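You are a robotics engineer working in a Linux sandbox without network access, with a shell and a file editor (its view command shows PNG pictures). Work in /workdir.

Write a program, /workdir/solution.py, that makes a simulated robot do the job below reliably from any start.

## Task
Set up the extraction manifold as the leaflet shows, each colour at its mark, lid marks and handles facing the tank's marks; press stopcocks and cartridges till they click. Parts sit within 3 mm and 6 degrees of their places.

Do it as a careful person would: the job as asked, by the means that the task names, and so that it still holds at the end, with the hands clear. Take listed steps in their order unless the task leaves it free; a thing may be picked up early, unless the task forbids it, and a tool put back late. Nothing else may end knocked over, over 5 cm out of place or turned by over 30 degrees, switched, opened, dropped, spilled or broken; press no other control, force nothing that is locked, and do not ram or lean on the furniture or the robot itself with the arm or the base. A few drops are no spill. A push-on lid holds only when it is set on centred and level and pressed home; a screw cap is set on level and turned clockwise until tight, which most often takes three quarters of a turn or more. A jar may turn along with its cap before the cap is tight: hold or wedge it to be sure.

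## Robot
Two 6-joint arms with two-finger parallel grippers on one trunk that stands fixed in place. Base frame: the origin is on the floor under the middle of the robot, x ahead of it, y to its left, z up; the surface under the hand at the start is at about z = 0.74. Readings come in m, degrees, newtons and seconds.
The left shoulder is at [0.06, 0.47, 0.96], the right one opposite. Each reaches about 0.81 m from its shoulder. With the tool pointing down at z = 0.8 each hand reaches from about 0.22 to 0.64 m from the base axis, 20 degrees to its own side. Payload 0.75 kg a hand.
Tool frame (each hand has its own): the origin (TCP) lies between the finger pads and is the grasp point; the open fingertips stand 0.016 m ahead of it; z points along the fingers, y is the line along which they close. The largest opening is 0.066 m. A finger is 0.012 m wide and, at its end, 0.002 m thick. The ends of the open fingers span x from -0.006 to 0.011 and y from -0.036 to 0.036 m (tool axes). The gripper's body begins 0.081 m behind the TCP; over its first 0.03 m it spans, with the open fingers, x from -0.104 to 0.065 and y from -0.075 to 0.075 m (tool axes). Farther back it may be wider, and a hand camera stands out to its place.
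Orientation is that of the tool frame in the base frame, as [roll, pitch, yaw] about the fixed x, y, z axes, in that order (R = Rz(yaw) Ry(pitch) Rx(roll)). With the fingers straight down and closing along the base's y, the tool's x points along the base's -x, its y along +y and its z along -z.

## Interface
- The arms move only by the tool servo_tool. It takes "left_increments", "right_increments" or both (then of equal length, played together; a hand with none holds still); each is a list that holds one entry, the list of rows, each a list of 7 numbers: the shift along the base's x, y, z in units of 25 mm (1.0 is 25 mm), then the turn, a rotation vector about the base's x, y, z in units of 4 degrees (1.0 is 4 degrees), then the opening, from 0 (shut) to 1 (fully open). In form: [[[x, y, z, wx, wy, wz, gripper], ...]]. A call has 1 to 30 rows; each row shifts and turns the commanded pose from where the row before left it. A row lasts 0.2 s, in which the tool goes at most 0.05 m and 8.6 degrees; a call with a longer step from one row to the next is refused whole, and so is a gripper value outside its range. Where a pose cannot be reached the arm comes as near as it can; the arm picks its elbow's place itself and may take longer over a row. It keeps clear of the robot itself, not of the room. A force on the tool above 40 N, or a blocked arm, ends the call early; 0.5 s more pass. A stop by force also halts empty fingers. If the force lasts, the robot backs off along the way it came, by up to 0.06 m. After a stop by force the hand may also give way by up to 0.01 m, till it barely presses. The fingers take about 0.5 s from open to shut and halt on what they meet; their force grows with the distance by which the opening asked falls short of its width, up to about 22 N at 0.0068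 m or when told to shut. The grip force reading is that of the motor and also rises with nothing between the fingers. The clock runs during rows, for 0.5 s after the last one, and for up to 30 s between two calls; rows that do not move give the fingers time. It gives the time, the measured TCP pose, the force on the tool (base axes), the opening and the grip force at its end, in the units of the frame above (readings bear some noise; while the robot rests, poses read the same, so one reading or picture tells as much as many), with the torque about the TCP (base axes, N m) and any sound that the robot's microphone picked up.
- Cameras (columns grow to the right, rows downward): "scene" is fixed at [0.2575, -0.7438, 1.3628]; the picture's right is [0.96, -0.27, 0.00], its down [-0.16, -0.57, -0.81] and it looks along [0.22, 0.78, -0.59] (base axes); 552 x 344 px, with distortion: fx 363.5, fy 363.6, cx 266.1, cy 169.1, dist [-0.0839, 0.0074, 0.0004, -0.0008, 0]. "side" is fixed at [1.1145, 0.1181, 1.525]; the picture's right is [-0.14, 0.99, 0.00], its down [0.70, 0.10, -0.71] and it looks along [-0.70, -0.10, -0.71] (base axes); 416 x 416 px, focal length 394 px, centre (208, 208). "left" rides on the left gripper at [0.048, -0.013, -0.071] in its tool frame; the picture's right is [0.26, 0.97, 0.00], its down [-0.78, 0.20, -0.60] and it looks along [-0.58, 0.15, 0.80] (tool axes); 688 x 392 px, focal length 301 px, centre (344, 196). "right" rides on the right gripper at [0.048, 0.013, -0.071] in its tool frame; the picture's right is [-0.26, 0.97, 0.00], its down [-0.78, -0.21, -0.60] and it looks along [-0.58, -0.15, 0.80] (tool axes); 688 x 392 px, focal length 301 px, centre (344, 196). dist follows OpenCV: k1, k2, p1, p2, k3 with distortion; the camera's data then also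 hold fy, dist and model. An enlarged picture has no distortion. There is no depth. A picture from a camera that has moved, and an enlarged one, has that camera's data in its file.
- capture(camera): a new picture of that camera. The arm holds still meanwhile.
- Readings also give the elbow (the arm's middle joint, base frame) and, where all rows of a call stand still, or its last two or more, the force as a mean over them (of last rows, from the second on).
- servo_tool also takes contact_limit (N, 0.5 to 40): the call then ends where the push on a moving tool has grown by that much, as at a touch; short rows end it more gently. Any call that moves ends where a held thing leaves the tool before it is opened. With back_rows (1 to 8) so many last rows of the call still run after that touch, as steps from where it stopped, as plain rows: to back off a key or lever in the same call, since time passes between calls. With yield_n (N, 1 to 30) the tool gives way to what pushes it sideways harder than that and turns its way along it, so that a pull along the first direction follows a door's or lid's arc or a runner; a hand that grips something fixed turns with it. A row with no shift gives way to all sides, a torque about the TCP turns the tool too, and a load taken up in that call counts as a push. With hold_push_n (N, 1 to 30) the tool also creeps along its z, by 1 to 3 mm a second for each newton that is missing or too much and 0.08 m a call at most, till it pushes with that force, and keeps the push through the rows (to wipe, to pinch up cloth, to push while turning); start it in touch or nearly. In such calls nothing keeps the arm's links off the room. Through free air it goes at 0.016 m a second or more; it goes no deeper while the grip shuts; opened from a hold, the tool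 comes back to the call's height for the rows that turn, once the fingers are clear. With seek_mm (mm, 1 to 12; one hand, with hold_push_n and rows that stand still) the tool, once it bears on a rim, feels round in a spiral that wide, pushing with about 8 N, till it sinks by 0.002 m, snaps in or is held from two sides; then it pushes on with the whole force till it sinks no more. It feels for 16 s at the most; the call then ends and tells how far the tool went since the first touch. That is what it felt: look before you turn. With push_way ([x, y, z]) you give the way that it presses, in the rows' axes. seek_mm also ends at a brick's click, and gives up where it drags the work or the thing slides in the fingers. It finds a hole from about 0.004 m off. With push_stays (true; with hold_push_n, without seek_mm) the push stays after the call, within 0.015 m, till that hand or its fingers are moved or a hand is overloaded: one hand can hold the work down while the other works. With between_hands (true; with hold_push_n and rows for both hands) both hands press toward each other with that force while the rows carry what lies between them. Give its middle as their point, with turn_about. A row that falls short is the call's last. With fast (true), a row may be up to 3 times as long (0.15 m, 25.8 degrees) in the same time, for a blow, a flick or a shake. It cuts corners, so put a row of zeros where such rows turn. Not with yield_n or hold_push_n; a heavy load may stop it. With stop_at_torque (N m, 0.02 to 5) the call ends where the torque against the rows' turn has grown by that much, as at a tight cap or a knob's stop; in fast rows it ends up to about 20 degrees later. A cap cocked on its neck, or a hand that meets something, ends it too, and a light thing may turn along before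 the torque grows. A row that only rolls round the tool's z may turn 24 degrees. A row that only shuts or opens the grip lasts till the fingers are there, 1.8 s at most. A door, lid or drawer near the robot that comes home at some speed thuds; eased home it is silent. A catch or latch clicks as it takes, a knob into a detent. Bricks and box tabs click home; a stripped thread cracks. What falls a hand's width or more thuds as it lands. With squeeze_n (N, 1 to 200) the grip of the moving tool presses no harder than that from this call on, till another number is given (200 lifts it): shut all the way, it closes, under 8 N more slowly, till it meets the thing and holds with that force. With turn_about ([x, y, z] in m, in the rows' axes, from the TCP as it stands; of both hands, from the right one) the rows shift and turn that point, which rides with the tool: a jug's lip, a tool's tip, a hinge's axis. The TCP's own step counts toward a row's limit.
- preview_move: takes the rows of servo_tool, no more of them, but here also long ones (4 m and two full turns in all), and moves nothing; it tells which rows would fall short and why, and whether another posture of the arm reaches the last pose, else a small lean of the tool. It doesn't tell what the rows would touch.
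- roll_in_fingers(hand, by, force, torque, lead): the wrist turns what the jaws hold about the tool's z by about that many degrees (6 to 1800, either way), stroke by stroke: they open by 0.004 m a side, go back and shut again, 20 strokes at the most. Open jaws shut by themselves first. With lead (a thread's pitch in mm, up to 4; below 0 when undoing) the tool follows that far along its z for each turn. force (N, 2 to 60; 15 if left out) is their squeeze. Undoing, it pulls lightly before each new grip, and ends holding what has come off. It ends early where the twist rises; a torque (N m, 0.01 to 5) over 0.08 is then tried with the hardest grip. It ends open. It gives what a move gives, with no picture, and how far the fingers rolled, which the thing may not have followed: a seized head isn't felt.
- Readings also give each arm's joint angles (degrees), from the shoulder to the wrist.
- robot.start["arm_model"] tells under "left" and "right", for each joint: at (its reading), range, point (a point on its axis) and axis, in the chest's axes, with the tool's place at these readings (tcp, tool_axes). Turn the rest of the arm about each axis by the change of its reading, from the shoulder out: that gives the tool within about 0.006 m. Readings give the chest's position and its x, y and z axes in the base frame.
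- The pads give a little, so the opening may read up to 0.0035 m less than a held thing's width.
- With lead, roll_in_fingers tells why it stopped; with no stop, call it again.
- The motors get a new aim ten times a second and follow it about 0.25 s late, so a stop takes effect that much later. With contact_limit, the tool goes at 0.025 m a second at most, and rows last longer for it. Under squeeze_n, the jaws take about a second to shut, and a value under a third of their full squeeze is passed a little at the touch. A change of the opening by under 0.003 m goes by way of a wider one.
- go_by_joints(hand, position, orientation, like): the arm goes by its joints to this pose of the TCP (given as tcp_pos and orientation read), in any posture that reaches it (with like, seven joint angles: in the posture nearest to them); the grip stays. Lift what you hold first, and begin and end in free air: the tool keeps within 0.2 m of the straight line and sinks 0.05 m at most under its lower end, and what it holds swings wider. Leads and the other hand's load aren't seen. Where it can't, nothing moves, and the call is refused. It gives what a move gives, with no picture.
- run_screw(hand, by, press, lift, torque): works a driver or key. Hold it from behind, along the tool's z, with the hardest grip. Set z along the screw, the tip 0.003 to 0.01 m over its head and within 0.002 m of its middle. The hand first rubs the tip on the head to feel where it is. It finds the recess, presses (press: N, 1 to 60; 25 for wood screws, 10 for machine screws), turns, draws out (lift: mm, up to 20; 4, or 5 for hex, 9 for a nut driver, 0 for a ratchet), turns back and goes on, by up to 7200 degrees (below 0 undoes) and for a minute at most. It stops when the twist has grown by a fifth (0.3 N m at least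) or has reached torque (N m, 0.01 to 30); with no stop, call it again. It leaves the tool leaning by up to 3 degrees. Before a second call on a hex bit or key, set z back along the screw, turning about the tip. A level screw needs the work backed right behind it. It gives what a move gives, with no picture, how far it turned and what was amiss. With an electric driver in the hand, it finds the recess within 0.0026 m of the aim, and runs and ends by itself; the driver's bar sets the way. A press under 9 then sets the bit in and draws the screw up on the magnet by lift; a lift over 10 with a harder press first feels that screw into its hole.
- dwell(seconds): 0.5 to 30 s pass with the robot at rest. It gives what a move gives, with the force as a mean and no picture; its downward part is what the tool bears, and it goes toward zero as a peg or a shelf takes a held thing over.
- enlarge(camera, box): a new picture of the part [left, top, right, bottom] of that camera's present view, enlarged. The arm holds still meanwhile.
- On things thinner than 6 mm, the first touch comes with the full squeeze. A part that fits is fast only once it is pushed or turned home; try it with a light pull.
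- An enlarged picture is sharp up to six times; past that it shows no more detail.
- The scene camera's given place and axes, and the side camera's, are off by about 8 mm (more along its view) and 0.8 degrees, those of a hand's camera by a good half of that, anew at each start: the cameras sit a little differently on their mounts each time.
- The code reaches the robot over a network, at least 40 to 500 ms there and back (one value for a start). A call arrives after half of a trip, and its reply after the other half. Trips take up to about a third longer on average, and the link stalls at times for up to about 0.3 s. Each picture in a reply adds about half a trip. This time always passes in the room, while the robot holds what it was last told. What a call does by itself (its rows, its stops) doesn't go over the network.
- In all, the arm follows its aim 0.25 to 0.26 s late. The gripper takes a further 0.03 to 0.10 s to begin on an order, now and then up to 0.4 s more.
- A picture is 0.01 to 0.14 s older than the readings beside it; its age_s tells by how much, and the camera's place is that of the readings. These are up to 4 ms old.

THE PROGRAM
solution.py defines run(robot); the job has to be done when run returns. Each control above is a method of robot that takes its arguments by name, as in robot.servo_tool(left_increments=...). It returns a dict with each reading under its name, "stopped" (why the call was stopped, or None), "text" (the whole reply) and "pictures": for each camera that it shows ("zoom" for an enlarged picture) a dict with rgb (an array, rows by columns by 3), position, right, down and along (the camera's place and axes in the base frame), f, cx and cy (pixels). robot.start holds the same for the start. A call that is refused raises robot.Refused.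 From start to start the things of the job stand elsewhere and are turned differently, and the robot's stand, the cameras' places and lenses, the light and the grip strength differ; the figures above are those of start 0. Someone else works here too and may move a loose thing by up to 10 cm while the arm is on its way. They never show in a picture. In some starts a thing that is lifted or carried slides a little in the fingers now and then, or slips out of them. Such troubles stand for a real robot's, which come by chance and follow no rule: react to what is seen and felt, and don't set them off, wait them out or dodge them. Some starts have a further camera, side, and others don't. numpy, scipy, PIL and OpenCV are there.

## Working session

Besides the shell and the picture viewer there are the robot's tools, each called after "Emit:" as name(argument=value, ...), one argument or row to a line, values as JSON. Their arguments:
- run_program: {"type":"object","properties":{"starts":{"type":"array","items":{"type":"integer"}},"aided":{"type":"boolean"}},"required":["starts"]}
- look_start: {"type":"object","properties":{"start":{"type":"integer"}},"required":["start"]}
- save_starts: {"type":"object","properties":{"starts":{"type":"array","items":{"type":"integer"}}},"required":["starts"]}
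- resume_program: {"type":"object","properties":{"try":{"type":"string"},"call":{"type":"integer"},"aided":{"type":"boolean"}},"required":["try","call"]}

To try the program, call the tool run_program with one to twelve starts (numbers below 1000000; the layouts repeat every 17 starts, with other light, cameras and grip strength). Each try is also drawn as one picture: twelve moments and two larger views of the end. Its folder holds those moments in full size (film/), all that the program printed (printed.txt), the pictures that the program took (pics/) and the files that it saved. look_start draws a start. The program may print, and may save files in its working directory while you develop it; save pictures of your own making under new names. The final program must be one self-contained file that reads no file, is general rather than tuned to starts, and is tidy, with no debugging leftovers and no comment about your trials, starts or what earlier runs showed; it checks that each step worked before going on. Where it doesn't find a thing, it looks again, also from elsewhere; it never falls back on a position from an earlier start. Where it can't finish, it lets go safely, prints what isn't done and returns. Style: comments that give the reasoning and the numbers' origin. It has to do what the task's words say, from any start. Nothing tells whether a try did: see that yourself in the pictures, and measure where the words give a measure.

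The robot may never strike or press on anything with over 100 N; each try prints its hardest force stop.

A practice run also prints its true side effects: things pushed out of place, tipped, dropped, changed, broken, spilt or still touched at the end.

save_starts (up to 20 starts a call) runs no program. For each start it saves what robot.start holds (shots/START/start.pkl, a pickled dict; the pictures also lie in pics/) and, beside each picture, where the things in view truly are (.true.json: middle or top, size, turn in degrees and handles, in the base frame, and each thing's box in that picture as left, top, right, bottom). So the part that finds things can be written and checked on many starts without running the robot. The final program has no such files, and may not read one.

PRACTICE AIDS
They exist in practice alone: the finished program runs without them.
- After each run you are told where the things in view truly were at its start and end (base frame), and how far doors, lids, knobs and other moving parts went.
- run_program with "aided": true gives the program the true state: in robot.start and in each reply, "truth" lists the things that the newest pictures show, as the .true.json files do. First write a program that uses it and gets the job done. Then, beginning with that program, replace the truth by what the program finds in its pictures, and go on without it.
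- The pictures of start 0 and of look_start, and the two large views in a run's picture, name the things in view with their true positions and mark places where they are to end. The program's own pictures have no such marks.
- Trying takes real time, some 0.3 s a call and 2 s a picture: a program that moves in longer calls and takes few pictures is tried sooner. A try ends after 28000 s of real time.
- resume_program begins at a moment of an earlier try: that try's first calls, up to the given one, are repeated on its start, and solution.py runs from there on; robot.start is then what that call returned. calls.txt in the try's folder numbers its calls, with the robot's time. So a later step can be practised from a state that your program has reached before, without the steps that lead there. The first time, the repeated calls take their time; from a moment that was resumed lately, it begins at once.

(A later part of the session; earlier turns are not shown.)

```bash
cd /workdir; cat src/d_vision.py src/e_kinematics.py
```

```text
# ------------------------------------------------------------------------------------------
# Seeing: a shape's outline is laid on the edges of one or more pictures.
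# ------------------------------------------------------------------------------------------

# For each paint, the mix of red, green and blue that is higher inside it than beside it. The
# colours' mixes sum to zero, so that shade and gloss make no edges in them.
EDGE_MIX = np.array([[1, -.75, -.25], [.6, .4, -1], [-.6, 1, -.4], [-.5, -.5, 1], [-.3, -.4, -.3],
                     [-.4, -.3, -.3], [.6, 0, .4], [1.2, -2.2, 1.2], [0, 0, 0]], np.float32)
# The step in that mix, as a share of the local brightness, that counts as a full edge.
FULL_EDGE = np.array([.25, .25, .14, .22, .22, .16, .16, .16, 1], np.float32)
# Brightness and two tints: where a white part may be the lighter or the darker, a step in any is an edge.
ANY_MIX = np.array([[.33, .33, .33], [-.75, 1.5, -.75], [-1.2, 0, 1.2]], np.float32).T
# Hue (degrees), hue tolerance and least saturation of the four colours. The mat is green too,
# with a saturation of 0.2 to 0.3; brass and wood have hues under 40.
COLOUR_RANGE = {RED: (0, 18, .28), YELLOW: (49, 13, .33), GREEN: (133, 24, .38), BLUE: (222, 17, .33)}


class View:
    """A picture with its camera: pose has x to the right, y down and z along the view."""

    def __init__(self, picture, pose, gains=1.0, screens=()):
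        self.pose = pose
        self.focal = float(picture["f"])
        self.centre = np.array([picture["cx"], picture["cy"]], float) - 0.5
        self.rgb, self.gains = picture["rgb"], np.float32(gains)
        self.size = np.array(self.rgb.shape[1::-1])
        self.screens = list(screens)  # (shape, pose) of what may hide the things looked for
        self._blurred, self._colours = {}, {}

    @property
    def image(self):
        return self.rgb.astype(np.float32) * self.gains

    def project(self, points):
        local = (points - self.pose[:3, 3]) @ self.pose[:3, :3]
        depth = np.maximum(local[..., 2], 1e-3)
        return self.centre + self.focal * local[..., :2] / depth[..., None], depth

    def rays(self, pixels):
        flat = (np.asarray(pixels, float) - self.centre) / self.focal
        return flat @ self.pose[:3, :2].T + self.pose[:3, 2]

    def at_height(self, pixels, height):
        rays = self.rays(pixels)
        return self.pose[:3, 3] + rays * ((height - self.pose[2, 3]) / np.minimum(rays[..., 2:], -1e-3))

    def within(self, pixels, margin=3):
        return ((pixels > margin) & (pixels < self.size - 1 - margin)).all(-1)

    def cast(self, points):
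        """Where the ray to each point first meets one of the screens (1: at the point), and the paint there."""
        nearest, paints = np.full(len(points), np.inf), np.full(len(points), PLAIN)
        if not self.screens:
            return nearest, paints
        eye = self.pose[:3, 3]
        middles = np.array([carry(pose, shape.middle) for shape, pose in self.screens]) - eye
        radii = np.array([shape.radius for shape, _ in self.screens])
        crossing = np.sum(middles ** 2, 1) - (unit(points - eye) @ middles.T) ** 2 < radii ** 2
        for k in np.flatnonzero(crossing.any(0)):
            shape, pose = self.screens[k]
            rays, back = np.flatnonzero(crossing[:, k]), inverse(pose)
            hits, found = shape.cast(carry(back, eye), carry(back, points[rays]))
            nearer = hits < nearest[rays]
            nearest[rays[nearer]], paints[rays[nearer]] = hits[nearer], found[nearer]
        return nearest, paints

    def blurred(self, sigma):
        if sigma not in self._blurred:
            self._blurred[sigma] = cv2.GaussianBlur(self.image, (0, 0), sigma)
        return self._blurred[sigma]

    def colours(self, veiled=False):
        """How surely each pixel is red, yellow, green or blue, from 0 to 1. Behind glass they are half as strong."""
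        if veiled not in self._colours:
            hue, saturation, value = cv2.split(cv2.cvtColor(self.blurred(0.8), cv2.COLOR_RGB2HSV))
            saturation = saturation * value / (value + 6) * (2 if veiled else 1)
            self._colours[veiled] = np.dstack([
                np.clip((width + 8 * veiled - np.abs((hue - middle + 180) % 360 - 180)) / 6 + 0.5, 0, 1)
                * np.clip((saturation - least) / 0.1 + 0.5, 0, 1) * (value > 30)
                for middle, width, least in COLOUR_RANGE.values()]).astype(np.float32)
        return self._colours[veiled]

    def patches(self, mask, least=4):
        """Middle and area of the connected patches of a mask."""
        _, _, stats, middles = cv2.connectedComponentsWithStats(mask.astype(np.uint8))
        keep = 1 + np.flatnonzero(stats[1:, cv2.CC_STAT_AREA] >= least)
        return middles[keep], stats[keep, cv2.CC_STAT_AREA]


def pick_pixels(image, pixels):
    pixels = pixels.astype(np.float32)
    return cv2.remap(image, pixels[..., 0], pixels[..., 1], cv2.INTER_LINEAR, borderMode=cv2.BORDER_REPLICATE)


class Outline:
    """The edge points that a view should show of a shape, each with its normal and inner paint."""

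    def __init__(self, view, shape, pose):
        back = inverse(pose)
        eye = carry(back, view.pose[:3, 3])
        local, ways = shape.lines(eye)
        index = np.flatnonzero(view.within(view.project(carry(pose, local))[0]))
        index = index[shape.cast(eye, local[index], shrink=0.25 * MM)[0] > 1]
        if shape.glazed:  # through two panes, edges are too dull to count on
            index = index[shape.glazed.cast(eye, local[index])[0] > 1]
        hits, backdrop = view.cast(carry(pose, local[index]))
        index, backdrop = index[hits > 0.995], backdrop[hits > 0.995]
        points = carry(pose, local[index])
        pixels, depth = view.project(points)
        along = view.project(points + ways[index] @ pose[:3, :3].T * 1e-4)[0] - pixels
        end_on = np.linalg.norm(along, axis=1) < 0.2 * 1e-4 * view.focal / depth
        normals = unit(along)[:, ::-1] * [1, -1]
        aside = normals @ (back[:3, :3] @ view.pose[:3, :2]).T
        aside *= np.maximum(0.5 * MM, 1.3 * depth / view.focal)[:, None]
        _, paints = shape.cast(eye, np.r_[local[index] - aside, local[index] + aside])
        before, after = paints.reshape(2, -1)
        blends_in = (np.minimum(before, after) == backdrop) & (np.maximum(before, after) == PLAIN)
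        # Off the bench a small part is shaded by the fingers, and behind it may be the lid, the leaflet or the room.
        raised = shape.radius < 50 * MM and pose[2, 3] > BENCH + 30 * MM
        either_way = (np.minimum(before, after) == WHITE) & (backdrop != DARK) & raised
        keep = (before != after) & ~end_on & (either_way | ~blends_in)
        self.either_way = either_way[keep]
        self.points, self.pixels, self.depth = points[keep], pixels[keep], depth[keep]
        self.normals = (normals * np.where(before < after, 1, -1)[:, None])[keep]  # from inside to outside
        self.paints = np.minimum(before, after)[keep]
        self.view = view
        self.veiled = any(screen.encloses(carry(inverse(at) @ pose, shape.middle)) for screen, at in view.screens)

    def contrast(self, pixels, gap, sigma):
        """The step in each point's mix across the pixels (points by tries), and that as a share of a full edge."""
        across = self.normals[:, None] * gap
        image = self.view.blurred(sigma)
        inner, outer = pick_pixels(image, pixels - across), pick_pixels(image, pixels + across)
        step = ((inner - outer) @ EDGE_MIX[self.paints][:, :, None])[..., 0]
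        step[self.either_way] = np.linalg.norm((inner - outer)[self.either_way] @ ANY_MIX, axis=-1)
        share = step / ((inner + outer) @ np.full(3, 1 / 6, np.float32) + 12) / FULL_EDGE[self.paints][:, None]
        tinted = np.flatnonzero(self.paints <= BLUE)
        if len(tinted):
            inward = (self.normals * (1 + 1 * MM * self.view.focal / self.depth)[:, None])[tinted, None]
            # Gloss washes the colour out at a round part's very edge, so it is also sought 1 mm inside.
            sure = np.maximum(*[pick_pixels(self.view.colours(self.veiled), (pixels - across)[tinted] - inside)
                                for inside in (self.normals[tinted, None], inward)])
            share[tinted] *= np.minimum(2 * sure[np.arange(len(tinted)), :, self.paints[tinted]], 1)
        white = self.paints == WHITE
        if white.any():
            red, green, blue = cv2.split(pick_pixels(image, (pixels - across - self.normals[:, None])[white]))
            low, high = np.minimum(np.minimum(red, green), blue), np.maximum(np.maximum(red, green), blue)
            share[white] = np.minimum(share[white], 1.5) * np.clip((low / (high + 6) - 0.72) / 0.08, 0, 1)
        return step, share * self.view.within(pixels, 1)

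    def best_shift(self, reach, stride):
        """The shift in the picture, up to reach pixels, at which the most points lie on edges, and their count."""
        line = np.arange(-int(reach / stride), int(reach / stride) + 1) * stride
        shifts = np.stack(np.meshgrid(line, line), -1).reshape(-1, 2)
        shifts = shifts[np.linalg.norm(shifts, axis=1) <= reach + 1e-6].astype(np.float32)
        pixels = self.pixels.astype(np.float32)[:, None] + shifts
        _, share = self.contrast(pixels, max(1.0, 0.9 * stride), 0.8 if stride < 3.3 else 1.5)
        votes = np.clip(share, -0.3, 1).sum(0)
        return shifts[votes.argmax()], votes.max()

    def nearest_edges(self, reach):
        """For each point, how far out along its normal the picture's edge lies (pixels), and how strong it is."""
        stride = max(1.0, reach / 8)
        offsets = np.arange(-round(reach / stride) - 1, round(reach / stride) + 2) * stride
        pixels = self.pixels[:, None] + self.normals[:, None] * offsets[:, None]
        step, share = self.contrast(pixels, 1.2 * stride, 0.8 if stride < 2 else 1.5)
        peak = (step[:, 1:-1] >= step[:, :-2]) & (step[:, 1:-1] >= step[:, 2:])
        merit = peak * np.sqrt(np.clip(share[:, 1:-1], 0, 2)) / (1 + 0.6 * (offsets[1:-1] / reach) ** 2)
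        rows, best = np.arange(len(step)), merit.argmax(1) + 1
        a, b, c = step[rows, best - 1], step[rows, best], step[rows, best + 1]
        between = np.clip(0.5 * (c - a) / np.maximum(2 * b - a - c, 1e-3), -0.5, 0.5)
        strength = np.clip((share[rows, best] - 0.2) / 0.5, 0, 1) * peak[rows, best - 1]
        return offsets[best] + between * stride, strength

    def rates(self, origin):
        """Pixels that each point moves along its normal for a step of the shape about the origin."""
        slant = np.sum(self.normals * (self.pixels - self.view.centre), 1) / self.view.focal
        rate = np.c_[self.normals, -slant] @ self.view.pose[:3, :3].T * (self.view.focal / self.depth)[:, None]
        return np.c_[rate, cross(self.points - origin, rate)]


class Fit:
    """A pose found in pictures. Of count outline points the share support lies on edges."""

    def __init__(self, pose, outline=None, support=0.0, information=np.zeros((6, 6)), pull=np.zeros(6)):
        """information and pull: the normal equations of the edges alone, for a step from that pose."""
        self.pose, self.outline, self.support, self.information, self.pull = pose, outline, support, information, pull
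        self.count = len(outline.points) if outline else 0

    @property
    def merit(self):
        """Support, marked down where so few points show that they might lie on edges by chance."""
        return self.support * self.count / (self.count + 8)

    @property
    def sound(self):
        """Good enough to bear out a thing that was expected there."""
        return self.support > 0.53 and self.merit > 0.39

    @property
    def evidence(self):
        """How many more points lie on edges than the four in ten that clutter may give."""
        return (self.support - 0.4) * self.count

    def verdict(self, least):
        """The step from the pose that the edges alone ask for, and its inverse covariance.

        Edge points are not independent, and the models' sizes are a percent off. So no fit is better than
        least across the view, and none tells distance or foreshortening well.
        """
        points, eye = self.outline.points, self.outline.view.pose[:3, 3]
        middle, size = points.mean(0), np.linalg.norm(points.std(0))
        along = np.outer(*[unit(middle - eye)] * 2)
        floor = block_diag(least ** 2 * np.eye(3) + np.outer(*[0.012 * (middle - eye)] * 2),
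                           (0.2 * MM / size) ** 2 * along + (0.7 * DEG + 0.5 * MM / size) ** 2 * (np.eye(3) - along))
        rates = step_rates(middle, self.pose[:3, 3])
        spread = np.linalg.inv(self.information + belief(50, 50, 20, 20))
        return spread @ self.pull, np.linalg.inv(6 * spread + rates @ floor @ rates.T)


def belief(across, height, lean, spin):
    """Inverse covariance of a pose known to so many mm across and in height, and degrees of lean and spin."""
    return np.diag(np.array([across * MM, across * MM, height * MM, lean * DEG, lean * DEG, spin * DEG]) ** -2.0)


def refine(view, shape, pose, prior, reach=3 * MM, expected=None):
    """Fit the shape's pose to the view's edges, from a guess that is off by up to reach across the view."""
    expected = pose if expected is None else expected
    for share in (1, 0.7, 0.45, 0.25, 0.12, 0.05, 0):
        outline = Outline(view, shape, pose)
        if len(outline.points) < 6:
            return Fit(pose)
        per_metre = view.focal / np.median(outline.depth)
        # Rounded corners and facets put real edges some 0.1 mm off the plain solids' edges.
        noise = np.hypot(0.4, 0.1 * MM * per_metre)
        window = max(4 * noise, 2.0, share * reach * per_metre)
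        offsets, strength = outline.nearest_edges(window)
        rates, scale, step = outline.rates(pose[:3, 3]), window / 4, np.zeros(6)
        pull = prior @ step_between(pose, expected)
        for slack in (2.5, 1.5, 1.2):  # edges far from the others' verdict lose their say
            weight = strength / scale ** 2 / (1 + ((offsets - rates @ step) / (slack * scale)) ** 2) ** 2
            information = rates.T @ (rates * weight[:, None])
            step = np.linalg.solve(information + prior, rates.T @ (weight * offsets) + pull)
        pose = nudged(pose, step)
    support = np.mean(strength * (np.abs(offsets) < 2.6 * noise))
    return Fit(pose, outline, support, information, prior @ step - pull)


def slide(view, shape, pose, reach, stride, level=True):
    """Move the pose, level or else across the view, to where its outline matches best; also gives the match."""
    outline = Outline(view, shape, pose)
    if len(outline.points) < 6:
        return pose, 0.0
    middle = outline.points.mean(0)
    pixel, depth = view.project(middle)
    per_metre = view.focal / depth
    offset, votes = outline.best_shift(reach * per_metre, max(1.2, stride * per_metre))
    if level and view.rays(pixel + offset)[2] < -0.3:
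        moved = view.at_height(pixel + offset, middle[2])
    else:
        moved = view.pose[:3, 3] + view.rays(pixel + offset) * depth
    return shift(*(moved - middle)) @ pose, votes / (len(outline.points) + 8)


# ------------------------------------------------------------------------------------------
# An arm's geometry. The lengths and ranges are those of robot.start["arm_model"]; the joints
# are counted as on the right arm: waist, shoulder, elbow, forearm roll, wrist bend, wrist roll.
# ------------------------------------------------------------------------------------------

UPPER_ARM, FOREARM, WRIST_TO_TCP = 0.30594, 0.3, 0.19974
CRANK = np.arctan2(0.06, 0.3)  # the elbow stands 60 mm ahead of the upright upper arm
# The wrist is kept bent one way: servo_tool does not take it through the straight posture.
JOINT_RANGE = np.array([[-175, -104, 2, -178, 3, -178], [175, 70, 178, 178, 126, 178]]) * DEG
# How far each joint (rows) gives under the weight that hangs out along the upper arm, the
# forearm, the tool's z and its x (columns) when that is level; fitted to readings at rest.
SAG = np.array([[0, 0, 0, 0], [1.09, .45, .21, -.08], [0, .57, -.04, -.08], [0, 0, .89, -.06],
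                [0, 0, .16, .14], [0, 0, 0, .28]]) * DEG


def links(joints):
    """Poses, from the shoulder, of the waist, elbow, rolled forearm (at the wrist) and TCP."""
    q = np.moveaxis(joints, -1, 0)
    waist = turn(2, q[0])
    elbow = waist @ turn(1, q[1] + CRANK) @ shift(z=UPPER_ARM) @ turn(1, q[2] - CRANK)
    wrist = elbow @ shift(z=FOREARM) @ turn(2, q[3])
    return waist, elbow, wrist, wrist @ turn(1, q[4]) @ turn(2, q[5]) @ shift(z=WRIST_TO_TCP)


def joint_axes(joints):
    """Direction of each joint's axis and a point on it, from the shoulder."""
    waist, elbow, wrist, tool = [link[..., :3, :] for link in links(joints)]
    return (np.stack([waist[..., 2], waist[..., 1], waist[..., 1], wrist[..., 2], wrist[..., 1], tool[..., 2]], -2),
            np.stack([waist[..., 3]] * 2 + [elbow[..., 3]] + [wrist[..., 3]] * 3, -2))


def sag(joints):
    """How far beyond its aim each joint comes to rest under the arm's weight."""
    _, elbow, _, tool = [link[..., :3, :] for link in links(joints)]
    levers = np.stack([unit(elbow[..., 3]), elbow[..., 2], tool[..., 2], tool[..., 0]], -2)
    return np.sum(joint_axes(joints)[0] * cross(SAG @ levers, -UP), -1)


def posture(tool):
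    """Joint angles for TCP poses (from the shoulder); NaN out of reach."""
    wrist = tool[..., :3, 3] - WRIST_TO_TCP * tool[..., :3, 2]
    far = np.linalg.norm(wrist, axis=-1)
    with np.errstate(invalid="ignore"):
        slope = np.arccos(wrist[..., 2] / far)
        upper = slope - np.arccos((UPPER_ARM ** 2 + far ** 2 - FOREARM ** 2) / (2 * UPPER_ARM * far))
        fore = slope + np.arccos((FOREARM ** 2 + far ** 2 - UPPER_ARM ** 2) / (2 * FOREARM * far))
    rest = inverse(turn(2, heading(wrist)) @ turn(1, fore)) @ tool
    return np.stack([heading(wrist), upper - CRANK, fore - upper + CRANK, heading(rest[..., 2]),
                     np.arccos(np.clip(rest[..., 2, 2], -1, 1)), np.arctan2(rest[..., 2, 1], -rest[..., 2, 0])], -1)


class Linkage:
    """Where an arm's fingertips and camera truly are for given readings of its joints.

    errors holds the offsets of the six joints, the step of the shoulder's mounting and that of
    the hand on the wrist. They are found at each start from pictures of the things on the bench.
    """
    # Their spread: readings are 2 to 6 degrees off in all, mostly in the wrist; a hand camera 0.5.
    SPREAD = np.r_[np.array([1, 0.6, 0.6, 2.5, 2, 2.5]) * DEG, np.repeat([2 * MM, 0.4 * DEG, 1.5 * MM, 0.5 * DEG], 3)]

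    def __init__(self, shoulder, lens):
        self.shoulder = shoulder
        self.lens = lens  # the camera in the hand's frame
        self.set_errors(np.zeros(18))

    def set_errors(self, errors):
        self.errors = errors
        self.base = nudged(self.shoulder, errors[6:12])
        self.tips = nudged(FINGERTIPS, errors[12:])

    def hand(self, joints):
        return self.base @ links(joints + self.errors[:6])[3] @ self.tips

    def camera(self, joints):
        return self.hand(joints) @ self.lens

    def posture(self, hand):
        return posture(inverse(self.base) @ hand @ inverse(self.tips)) - self.errors[:6]

    def rates(self, joints, origin):
        """How a pose at the origin, which rides with the hand, steps with each of the errors."""
        axes, points = joint_axes(joints + self.errors[:6])
        columns = [twists(axes @ self.base[:3, :3].T, carry(self.base, points), origin)]
        for frame in (self.base, self.hand(joints)):
            columns += [np.r_[frame[:3, :3], np.zeros((3, 3))], twists(frame[:3, :3].T, frame[:3, 3], origin)]
        return np.hstack(columns)


class Sighting:
    """A fit of a thing at rest, kept as its pose in the camera that saw it."""

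    def __init__(self, linkage, joints, camera, thing, fit):
        self.linkage, self.joints, self.thing = linkage, joints, thing
        self.seen = inverse(camera) @ fit.pose
        self.information = fit.verdict(0.4 * MM)[1]  # the joints have that much play

    def pose(self):
        return self.linkage.camera(self.joints) @ self.seen


def calibrate(linkages, sightings):
    """Find the arms' errors and the things' poses with which all sightings agree best."""
    things = list(dict.fromkeys(s.thing for s in sightings))
    size = 18 * len(linkages) + 6 * len(things)
    own = {linkage: np.arange(18) + 18 * k for k, linkage in enumerate(linkages)}
    own.update({thing: np.arange(6) + size - 6 * (k + 1) for k, thing in enumerate(things)})
    for slack in (1e4, 1e3, 200, 50, 20, 12, 12, 12):  # wrong fits and moved things lose their say by degrees
        information, pull = np.zeros((size, size)), np.zeros(size)
        for linkage in linkages:
            information[own[linkage], own[linkage]] += linkage.SPREAD ** -2
            pull[own[linkage]] -= linkage.errors / linkage.SPREAD ** 2
        for thing in things:
            expected, prior = thing.resting()
            information[np.ix_(own[thing], own[thing])] += prior
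            pull[own[thing]] += prior @ step_between(thing.pose, expected)
        for s in sightings:
            pose = s.pose()
            miss = step_between(pose, s.thing.pose)
            rates = np.c_[s.linkage.rates(s.joints, pose[:3, 3]), -np.eye(6)]
            weighted = rates.T @ s.information / (1 + miss @ s.information @ miss / slack)
            both = np.r_[own[s.linkage], own[s.thing]]
            information[np.ix_(both, both)] += weighted @ rates
            pull[both] += weighted @ miss
        step = np.linalg.solve(information, pull)
        for linkage in linkages:
            linkage.set_errors(linkage.errors + step[own[linkage]])
        for thing in things:
            thing.pose = nudged(thing.pose, step[own[thing]])
```

```bash
cd /workdir; cat dev/aid3.py dev/dbg.py; cat dev/smoke.py; cat dev/ed.py; cat dev/f2.py
```

```text
def _wrap(cls, name, before=None, after=None):
    f = getattr(cls, name)
    def g(self, *a, **k):
        if before: note(*before(self, *a))
        t = time.process_time(); r = f(self, *a, **k)
        if after: note(*after(self, r, *a), *([f'cpu {time.process_time() - t:.0f}'] if time.process_time() - t > 2 else []))
        return r
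    setattr(cls, name, g)
def _off(s): o = s.offsets() / MM; return f"off {o.mean(0)} zmax {o[:, 2].max():.1f} ang {step_between(s.at(0), s.part.pose)[3:] / DEG}"
_wrap(Planner, 'plan', after=lambda s, r, p: ('PLAN', p.name, r, '' if r.site is None else r.site[:3, 3] / MM))
_wrap(Gauge, 'ranked', after=lambda s, r, *a: ('vantage', len(r)))
_wrap(Gauge, 'measure', after=lambda s, r, *a: ('MEASURE' if isinstance(s, Fitter) else 'TAP', r, _off(s), truly(s.part)))
_wrap(Plugger, 'press', before=lambda s: ('touch', _off(s)), after=lambda s, r: ('pressed', s.cell.missing_clicks, _off(s)))
_wrap(Arm, 'ease_onto', before=lambda s, p, t: ('ease', (carry(s.hand, p) - t) / MM), after=lambda s, r, p, t: ('eased', (carry(s.hand, p) - t) / MM))
_wrap(Fitter, 'enter', after=lambda s, r, c, *a: ('ENTERED', c / MM, _off(s)))
_wrap(Arm, 'bear_down', before=lambda s, f, *p: ('bear', f))
_wrap(Job, 'install', after=lambda s, r, p: ('RESULT', p.name, p.seated, truly(p)))
_wrap(Job, 'recover', before=lambda s, *a: ('TROUBLE', sys.exc_info()[1]))
_wrap(Cell, 'lose', before=lambda s, t: ('LOSE', t.name, sys._getframe(2).f_code.co_name))
_install = Job.install
def install_(self, part):
    c = self.cell
    pickle.dump(dict(arms=[(a.linkage.errors, a.linkage.lens, a.gains, a.aim, a.opening, a.clicks, a.mount, a.wide) for a in c.arms], things=[(t.pose, t.lost, t.seated) for t in c.large + c.small], truth=DBG['truth'], calls=DBG['calls']), open(f"state_{DBG['calls']}.pkl", 'wb'))
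    note('INSTALL', part.name)
    if part.name == os.environ.get('STOP', globals().get('STOP')) or DBG['calls'] > globals().get('MAXCALLS', 2500): raise SystemExit
    _install(self, part)
Job.install = install_
_survey = Finder.survey
def survey_(self):
    c = self.cell
    if not globals().get('STATE'):
        _survey(self)
        for t in c.large + c.small: note('SURVEY', t.name, 'LOST' if t.lost else versus(t, t.pose))
        return
    d = pickle.load(open(STATE, 'rb')); DBG['truth'] = d['truth']; DBG['calls'] = d['calls']
    for a, (e, *rest) in zip(c.arms, d['arms']): a.linkage.set_errors(e); a.linkage.lens, a.gains, a.aim, a.opening, a.clicks, a.mount, a.wide = rest
    for t, s in zip(c.large + c.small, d['things']): t.pose, t.lost, t.seated = s
Finder.survey = survey_
def run(robot):
    global print
    _print = __import__("builtins").print
    def print(*a, **k): _print(*a, **k) if k or sys._getframe(1).f_code.co_name == 'run' else None
    if globals().get('STATE') and 'left_joint angles' not in robot.start: robot.start.update({k: v for k, v in robot.dwell(seconds=0.5).items() if k != 'pictures'})
    robot = Spy(robot); t0 = time.time(); job = Job(robot); cell = job.cell
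    try: job.assemble(); job.stand_back()
    except SystemExit: pass
    except Exception: note(traceback.format_exc()); print(traceback.format_exc()[-400:])
    if DBG['truth']:
        for cam in robot.start.get('pictures', ()):
            if cam in ('scene', 'side'): robot.capture(camera=cam)
        for p in [cell.rack, cell.lid] + cell.small: note('END', p.name, truly(p))
    print('seated', sum(t.seated for t in cell.known()), 'missing', cell.missing_clicks, DBG['calls'], DBG['pics'], round(time.time() - t0), round(time.process_time()), __import__("resource").getrusage(0).ru_maxrss // 1024)
# ---- development wrapper: logging only ----
import sys, os, pickle, time, traceback, re
cv2.setNumThreads(1)
np.set_printoptions(precision=1, suppress=True, linewidth=200)
U6 = np.array([MM] * 3 + [DEG] * 3)
START = int(os.getcwd().split('start')[-1].split('_')[0]) if '_start' in os.getcwd() else 0
DBG = dict(t=0, n=0, truth={}, calls=0, pics=0, cell=None)
LOG = open('log.txt', 'w') if '_start' in os.getcwd() else None
def _gs(g):
    G = g.poses[0]; return f"({G[0,3]*1e3:.0f},z{G[2,3]*1e3:.0f} l{angle_between(G[:3,2],-UP)/DEG:.0f}{'^' if G[2,0]>.01 else ''})"
Plan.__repr__ = lambda p: f"{p.cost:.1f}" + (p.arm.side[0].upper() + _gs(p.grasp) + (_gs(p.next_grasp) if p.next_grasp else '') if p.arm else '')
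def note(*a):
    print(f"{DBG['t']:.0f}s c{DBG['calls']}", *[f'{x:.1f}' if isinstance(x, float) else re.sub(r'\[ +', '[', re.sub(' +', ' ', str(x))) for x in a], file=LOG, flush=True)
def _key(n):
    w = n.split(); return ' '.join(w[-2:]) if 'board' in n else (w[0] + ' ' + w[-1] if w[0] in COLOURS.values() else w[-1])
def true_of(thing, fresh=False):
    t = DBG['truth'].get(thing.name)
    if t is None or (fresh and t['call'] != DBG['lastpic']): return None
    return shift(*t['centre']) @ turn(2, t['yaw'] * DEG) @ turn(0, t.get('tilt', 0) * DEG) @ shift(*-thing.shape.middle)
class Spy:
    def __init__(s, r):
        s.r = r; s.start = r.start; s.Refused = r.Refused; s.take(r.start, True)
    def take(s, r, pic):
        DBG['t'] = r.get('time', DBG['t'])
        if pic:
            DBG['lastpic'] = DBG['calls']
            for t in r.get('truth', []): DBG['truth'][_key(t['name'])] = dict(t, call=DBG['calls'])
    def __getattr__(s, n):
        def f(**k):
            r = getattr(s.r, n)(**k); DBG['calls'] += 1; DBG['pics'] += bool(r.get('pictures')); s.take(r, bool(r.get('pictures')))
            odd = [l for l in r['text'].split('\n') if not re.match(r'(time|left|right|chest|stops so|stopped in)', l)] if not r.get('pictures') else []
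            if odd or r['stopped']: note('TEXT', odd, r['stopped'])
            return r
        return f
def overlay(view, items, text):
    im = np.clip(view.image, 0, 255).astype(np.uint8)[:, :, ::-1].copy()
    if not hasattr(view, 'n'): DBG['n'] += 1; view.n = DBG['n']; view.drawn = {}; view.fits = []
    shape, pose, col = items[0]; view.drawn[shape] = Outline(view, shape, pose).pixels, text
    for (px, _), col in zip(view.drawn.values(), [(255, 0, 255), (255, 255, 0), (0, 128, 255)] * 9):
        for u in px: cv2.circle(im, tuple((u * 8).astype(int)), 10, col, -1, cv2.LINE_AA, 3)
    for c, w in (((0, 0, 0), 3), ((0, 255, 255), 1)): cv2.putText(im, f"{view.n} " + ', '.join(t for _, t in view.drawn.values()), (3, im.shape[0] - 6), 0, .7, c, w)
    cv2.imwrite(f"v{view.n:03d}.jpg", im)
    return f"v{view.n}"
def versus(thing, pose):
    T = true_of(thing)
    if T is None: return ''
    t = DBG['truth'][thing.name]
    return f"err {(carry(pose, thing.shape.middle) - t['centre']) / MM} tilt {angle_between(pose[:3, 2], UP) / DEG:.1f}/{t.get('tilt', 0)} yaw {heading(pose[:3, 0]) / DEG:.1f}/{t['yaw']}"
def keep(cell, view, thing, **more):
    view.fits.append(dict(pose=view.pose, name=thing.name, before=thing.pose, things={t.name: t.pose for t in cell.known() if not t.lost}, **more))
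    pickle.dump(dict(rgb=cv2.imencode('.png', view.rgb)[1] if len(view.fits) == 1 else view.png, f=view.focal, c=view.centre + .5, gains=view.gains, side=view.arm.side, fits=view.fits,
                     hands=[(x.gap, x.hand) for x in (view.arm, cell.other(view.arm))], truth=dict(DBG['truth']), **view.fits[-1]), open(f"v{view.n:03d}.pkl", 'wb'))
    if len(view.fits) == 1: view.png = pickle.load(open(f"v{view.n:03d}.pkl", 'rb'))['rgb']
_fit = Cell.fit
def fit_(self, view, thing, *a, **k):
    f = _fit(self, view, thing, *a, **k)
    if sys._getframe(1).f_code.co_name in ('calibrate_on', 'scan'): return f
    n = overlay(view, [(thing.shape, f.pose, (255, 0, 255))], f'{thing.name} {f.merit:.2f}')
    note(n, view.arm.side[0], thing.name, f'm{f.merit:.2f} n{f.count}', step_between(thing.pose, f.pose) / U6, versus(thing, f.pose))
    keep(self, view, thing, fit=f.pose, args=a, kw=k)
    return f
if LOG: Cell.fit = fit_
_rests = Finder.try_rests
def rests_(self, view, part, pixel, ground):
    f = _rests(view, part, pixel, ground)
    if f.merit > .3:
        n = overlay(view, [(part.shape, f.pose, (255, 0, 255))], f'{part.name} {f.merit:.2f}'); keep(self.cell, view, part, fit=f.pose, pixel=pixel, ground=ground)
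        note(n, 'rests', part.name, f'm{f.merit:.2f} n{f.count}', versus(part, f.pose))
    return f
if LOG: Finder.try_rests = rests_
_place = Cell.place
def place_(self, thing, pose, **k):
    if thing.lost: note('FOUND', thing.name, versus(thing, pose))
    _place(self, thing, pose, **k)
if LOG: Cell.place = place_
_cal = Finder.calibrate_on
def cal_(self, shots):
    pickle.dump(dict(shots=[(a.side, q, p) for a, q, p in shots], arms={a.side: (a.linkage.lens, a.gains, a.joints) for a in self.cell.arms}, truth=dict(DBG['truth'])), open('shots.pkl', 'wb'))
    t = time.process_time(); _cal(self, shots); note('calibrated', time.process_time() - t, [a.linkage.errors[:6] / DEG for a in self.cell.arms])
if LOG: Finder.calibrate_on = cal_
_settle = Arm.settle
def settle(self, hand, *a, **k):
    c = DBG['calls']; r = _settle(self, hand, *a, **k); note('settle', self.side, DBG['calls'] - c, step_between(hand, self.hand) / U6); return r
Arm.settle = settle
_grip = Arm.grip
def grip(self, o, *a, **k):
    h = self.hand; _grip(self, o, *a, **k); note('grip', self.side, o / MM, self.gap / MM, step_between(h, self.hand)[:3] / MM)
Arm.grip = grip

def truly(part):
    P, B = true_of(part), true_of(part.base)
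    if P is None or B is None: return ''
    if B[:3, 0] @ part.base.pose[:3, 0] < 0: B = B @ turn(2, np.pi)
    return f"truly {(carry(inverse(B @ part.seat), carry(P, part.shape.middle)) - part.shape.middle) / MM} tilt {DBG['truth'][part.name].get('tilt')} yaw {wrapped(heading(P[:3, 0]) - heading(B[:3, 0])) / DEG:.0f}"
_send = Arm.send
MOV = open('moves.pkl', 'wb') if LOG else None
_read = Arm.read
def read(self, r):
    _read(self, r); self.wrench = np.r_[r[self.side + "_wrist_force"], r[self.side + '_wrist_torque']]; self.squeeze = r[self.side + '_grasp_force']
Arm.read = read
def send(self, aims, **k):
    q0, a0 = self.joints, self.aim
    try: _send(self, aims, **k)
    finally: pickle.dump(dict(call=DBG['calls'], side=self.side, q0=q0, q=self.joints, a0=a0, aims=np.array(aims), w=self.wrench, load=self.load and self.load.name, gap=self.gap, sq=self.squeeze), MOV); MOV.flush()
Arm.send = send
# control-flow test with an ideal robot and ideal vision
from p1 import *
import traceback, v1
rng=np.random.default_rng(1); N=[0,0]; FAIL=float(os.environ.get('FAIL',0))
def send(self,aims,**k):
    N[0]+=1; assert np.isfinite(np.array(aims)).all(); self.aim=aims[-1]; q=posture(inverse(self.linkage.shoulder)@self.aim); q2=q
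    for _ in range(3): q2=q+sag(q2)
    assert np.isfinite(q2).all()
    self.take_joints(q2); self.gap=self.opening or getattr(self,'w',.012)
    if rng.random()<FAIL: raise Trouble('random')
Arm.send=send
def picture(self,box=None): N[1]+=1; return self.wide
Arm.picture=picture
_th=Handler.take_hold
def th(arm,part,target,width): arm.w=width-.001; _th(arm,part,target,width)
Handler.take_hold=staticmethod(th)
def fit(self,view,thing,reach,prior=None):
    o=Outline(self.screen(view,thing),thing.shape,thing.pose)
    if len(o.points)<6: return Fit(thing.pose)
    r=o.rates(thing.pose[:3,3])*4; return Fit(thing.pose,o,.8,r.T@r)
Cell.fit=fit
def press(self):
    if not self.part.plugged: self.arm.clicks+=1
Plugger.press=press
_ss=Plugger.sight_stopcock
Plugger.sight_stopcock=lambda s:_ss(s)+rng.normal(0,2*DEG)
def scan(self,arm):
    for t in self.cell.known(): t.lost=False
Finder.scan=scan
def survey(self):
    scan(self,None)
    for arm in self.cell.arms: arm.glide(shift(z=.08)@arm.hand); self.cell.park(arm)
Finder.survey=survey
_CELL=Cell
for s in map(int,sys.argv[1:]):
    cc=mkcell(s)
    class Fake:
        def __new__(k,r): return cc
        room=staticmethod(_CELL.room)
    v1.Cell=Fake; r=R(); r.Refused=KeyboardInterrupt; N[:]=0,0; t=time.time()
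    run(r); print(s,N,round(time.time()-t),flush=True); v1.Cell=_CELL
def ed(f,*pairs):
    p='/workdir/src/'+f if '/' not in f else f; s=open(p).read()
    for a,b in zip(pairs[::2],pairs[1::2]):
        assert s.count(a)==1,(s.count(a),a); s=s.replace(a,b)
    open(p,'w').write(s)
def between(f,a,b,new):
    p='/workdir/src/'+f if '/' not in f else f; s=open(p).read(); assert s.count(a)==1,(s.count(a),a); i=s.index(a); j=s.index(b,i+1) if b else len(s)
    open(p,'w').write(s[:i]+new+s[j:])
from f1 import *
ims=[]
for run in sys.argv[1:]:
    c,shots,T=load(run); Finder(c).calibrate_on(shots)
    g=np.stack(np.meshgrid(np.arange(0,1.1,.01),np.arange(-.9,.9,.01),[BENCH],indexing='ij'),-1)[:,:,0]
    votes=np.zeros(g.shape[:2])
    for arm,q,p in shots:
        with arm.supposing(q): v=c.view_of(arm,p)
        px,_=v.project(g); rgb=pick_pixels(v.blurred(1.5),px)
        votes+=v.within(px)&(np.abs(rgb/(rgb[...,1:2]+1)-MAT_COLOUR).max(2)<.09)
    im=cv2.cvtColor(np.uint8(np.clip(votes*60,0,255)),cv2.COLOR_GRAY2BGR)
    n,lab,st,_=cv2.connectedComponentsWithStats(np.uint8(votes>=2)); k=1+st[1:,4].argmax()
    cv2.polylines(im,[cv2.convexHull(np.argwhere(lab==k)[:,::-1].astype(np.int32))],True,(0,0,255)); ims.append(im[::-1,::-1]); print(run,g[lab==k].min(0),g[lab==k].max(0),c.leaflet.pose[:2,3] if c.leaflet.pose is not None else None,c.tank.middle[:2])
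cv2.imwrite('/tmp/a.png',cv2.resize(np.vstack([np.hstack(ims[i:i+3]) for i in range(0,len(ims),3)]),None,fx=2,fy=2))
```

```bash
cd /workdir; cp -r src /tmp/src023a; cat dev/p1.py | head -40; cat dev/f1.py | head -30; cat dev/w2.py; python3 pr.py 022 3 | tail -12 | cut -c1-260
```

```text
from v1 import *
class R: pass
def key(n):
    w=n.split(); return ' '.join(w[-2:]) if 'board' in n else (w[0]+' '+w[-1] if w[0] in CN else w[-1])
def gs(g):
    G=g.poses[0]; return f"({G[0,3]*1e3:.0f},z{G[2,3]*1e3:.0f} l{angle_between(G[:3,2],-UP)/DEG:.0f}{'^' if G[2,0]>.01 else ''})"
def mkcell(s):
    r=R(); r.start=pickle.load(open(f'/workdir/shots/{s}/start.pkl','rb')); c=Cell(r); T={key(n):t for n,t in truth(s).items()}
    for t in c.large+c.small+[c.leaflet]:
        if t.name in T: t.pose=true_pose(T[t.name])
    return c
if __name__=='__main__':
  for s in map(int,sys.argv[1:]):
    t0=time.time(); c=mkcell(s); P=Planner(c); out=[]
    if s==5: c.tank.pose=shift(.649,.065,.74)@turn(2,-90*DEG)
    for p in [c.rack]+c.tubes+[c.lid]+c.stopcocks+c.cartridges:
        pl=P.plan(p); out.append(f"{p.name.split()[-1][:2]}:{pl.cost:.1f}"+(pl.arm.side[0].upper()+gs(pl.grasp)+(gs(pl.next_grasp) if pl.next_grasp else '') if pl.arm else ''))
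        p.pose=p.base.pose@p.seat
    print(s,f'{time.time()-t0:.0f}s',' '.join(out),flush=True)
_mk=mkcell
def mkcell(s):
    c=_mk(s)
    if c.leaflet.pose is None:
        for f in sorted(glob.glob(f'/workdir/runs/01[4-9]_start{s}/v*.pkl'))[::-1][:5]:
            d=pickle.load(open(f,'rb'))
            if 'leaflet' in d['things']: c.leaflet.pose=d['things']['leaflet']
    return c
from p1 import *
cv2.setNumThreads(1)
def load(run):
    s=int(run.split('start')[1]); r=R(); r.start=pickle.load(open(f'/workdir/shots/{s%17}/start.pkl','rb')); c=Cell(r); D=pickle.load(open(f'/workdir/runs/{run}/shots.pkl','rb'))
    for a in c.arms: a.linkage.lens,a.gains,a.joints=D['arms'][a.side]
    return c,[(getattr(c,h),q,p) for h,q,p in D['shots']],D['truth']
if __name__=='__main__':
  for run in sys.argv[1:]:
    c,shots,T=load(run); t0=time.process_time(); Finder(c).calibrate_on(shots)
    print(run,f'{time.process_time()-t0:.0f}s',*[f"{t.name[:4]} "+('LOST' if t.lost else str(np.r_[(t.middle-T[t.name]['centre'])/MM,wrapped(heading(t.pose[:3,0])-T[t.name]['yaw']*DEG)/DEG].round().astype(int).tolist()) if t.name in T else str(t.middle)) for t in c.large],flush=True)
# replay of two-camera measurements against the truth
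from p1 import *
import re
def events(run):
    out=[]
    for d in sorted(glob.glob(f'/workdir/runs/{run}_start*')):
        vs=[]; part=None; n=0
        for l in open(d+'/log.txt'):
            w=l.split()
            if len(w)<3: continue
            if w[2]=='INSTALL': part=' '.join(w[3:]); n=0
            if re.fullmatch(r'v\d+',w[2]): vs.append(int(w[2][1:]))
            if w[2]=='grip' and len(w)>5: held=float(w[4])==0
            if w[2]=='vantage': held=True; first=True
            if w[2]=='MEASURE' and 'truly' in l:
                n+=1; g=[np.array(x.split(),float) for x in re.findall(r'\[(.*?)\]',l)]
                out.append(dict(d=d,v=max(vs[-2:]),part=part,held=held,first=first,old=g[0],truly=g[-1],n=n,call=w[1])); first=False
    return out
CELL=mkcell(0)
def setup(e):
    c=CELL; T={t.name:t for t in c.large+c.small}; part=T[e['part']]
    D=[loadv(f"{e['d']}/v{e['v']-k:03d}.pkl") for k in (1,0)]
    things=D[0][0]['fits'][0]['things']
    for t in T.values(): t.pose=things.get(t.name); t.lost=t.pose is None; t.seated=False
    for t in [c.rack,c.lid]+c.small:
        t.seated=bool(t is not part and not t.lost and not t.base.lost and np.linalg.norm((t.base.pose@t.seat-t.pose)[:3,3])<.009)
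    views={}
    for k,(d,v) in enumerate(D):
        a=getattr(c,d['side']); a.load=None; a.gap,H=d['hands'][0]; v.pose=d['fits'][0]['pose']
        a.linkage.base=H@inverse(links(a.joints)[3]@a.linkage.tips); a.linkage.lens=inverse(H)@v.pose
        if k==0 and e['held']: a.load=part; a.in_hand=inverse(H)@part.pose
        v.arm=a; v.joints=a.joints; v.hands=[(Hand.at(a.gap).screen,H),(Hand.at(d['hands'][1][0]).body,d['hands'][1][1])]; views[a]=v
    c.view=lambda a,*x,**k:views[a]
    F=Fitter.__new__(Fitter); F.cell=c; F.arm,F.watcher=views; F.part=part; F.guides=Gauge(c,F.arm,part,None).guides
    S=part.seats[:len(part.seats)//len(part.drops)]; F.seat=S[np.argmin([apart(part.base.pose@s,part.pose)[1] for s in S])]; F.drop=0
    return F,list(views.values())
def replay(e):
    F,V=setup(e); p=F.part
    try: ok=F.measure(15*MM if e['first'] else 6*MM if e['held'] else 8*MM)
    except Trouble: ok=None
    est=(carry(inverse(p.base.pose@p.seat),p.middle)-p.shape.middle)/MM
    return ok,est-e['truly'],F,V
def show(E,sc=.55):
    ims=[]
    for e in E:
        ok,err,F,V=replay(e); c=F.cell
        for v in V:
            im=draw(v,[],sc)
            for t,col in zip([F.part,F.part.base]+[s for s in c.stopcocks if s.seated and F.part.stopcock and s.colour==F.part.colour],[(255,0,255),(255,255,0),(0,128,255)]):
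                for u in Outline(c.screen(v,t),t.shape,t.pose).pixels: cv2.circle(im,tuple((((u+.5)*sc-.5)*8).astype(int)),8,col,-1,cv2.LINE_AA,3)
            ims.append(label(im,f"{e['d'].split('start')[1]} v{e['v']} {ok} {err.round(1)}"))
    grid(ims,4 if sc<.6 else 2)
if __name__=='__main__':
    E=[e for e in events(sys.argv[1]) if e['n']<7]
    if ':' in sys.argv[-1]: show([e for e in events(sys.argv[1]) if f"{e['d'].split('start')[1]}:{e['v']}" in sys.argv[2:]],1 if len(sys.argv)<6 else .55); sys.exit()
    for kind in sys.argv[2:] or ('rack','tube','lid','stopcock','cartridge'):
      for held in (True,False):
        R=[(e,)+replay(e)[:2] for e in E if kind in e['part'] and e['held']==held and not e['first']]
        if not R: continue
        X=np.array([r[2] for r in R]); L=np.hypot(X[:,0],X[:,1])
        print(kind,held,len(R),'unseen',sum(not r[1] for r in R),'mean',X.mean(0),'rms',np.sqrt((X**2).mean(0)),'worst',[f"{R[k][0]['d'].split('start')[1]}:{R[k][0]['v']} {L[k]:.1f}" for k in np.argsort(-L)[:4]],flush=True)
3 rs e e [-0.1,-0.3/-1,-1] 2 4 SNAP 2.5 O T-2/-2
3 ys e e [0.1,-0.7/-0,-0] 2 SNAP O T0/0
3 gs e e [-0.5,0.4/-1,-0] 2 SNAP O T1/-1 POP
3 bs e [0.2,-0.3/-0,-0] 2 SNAP 4 7 11 16 2.5 O T-2/-2
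3 yc e T0/0 [0.5,0.7/-0,-0] 2 4 7 SNAP 11 16 2.5 O T0/0
3 gc e T-4/-4 SNAP [0.2,-0.7/1,0] 2 4 7 SNAP 2.5 O T-4/-4
3 bc e e e [-1.5,1.5/-1,-2] 2 4 7 SNAP 2.5 POP SNAP O T-3/-3
3 rc e [0.3,0.5/-0,-0] 2 4 7 SNAP 2.5 POP O T-2/-2 G [0.0,-0.0/1,-0] 2 4 7 11 16 2.5 O T-2/-2 G [] 2 4 7 11 16 2.5 O T-2/-2 G [] 2 4 7 11 16 LEFT THE TOOL O G O POP G [] 2 SNAP 4 7 11 16 2.5 O T-0/0
3 bc [] 2 4 7 11 16 2.5 O T-5/-6 G [] 2 4 7 11 16 2.5 O T-5/-6 G [] 2 4 7 11 16 2.5 O T-5/-6 G [] 2 4 7 11 16 2.5 O T-6/-6 G [] 2 4 7 11 16 2.5 O T-6/-6 G [] 2 4 7 11 16 2.5 POP SNAP O T-5/-5
3 gc [] 2 4 7 11 16 2.5 O T-4/-4 G [] 2 4 7 11 16 2.5 O T-4/-4 G [] 2 4 7 11 16 2.5 O T-4/-4
3 yc [] 2 4 7 11 16 2.5 O T1/0
3 bc [] 2 4 7 11 16 2.5 O T-5/-5 G [] 2 4 7 11 16 2.5 O T-6/-5 G [] 2 4 7 11 16 2.5 O T-5/-5 POP G [] 2 SNAP 4 7 11 16 2.5 POP O T0/1 G [] 2 SNAP 4 7 11 16 2.5 POP SNAP O T0/1
```

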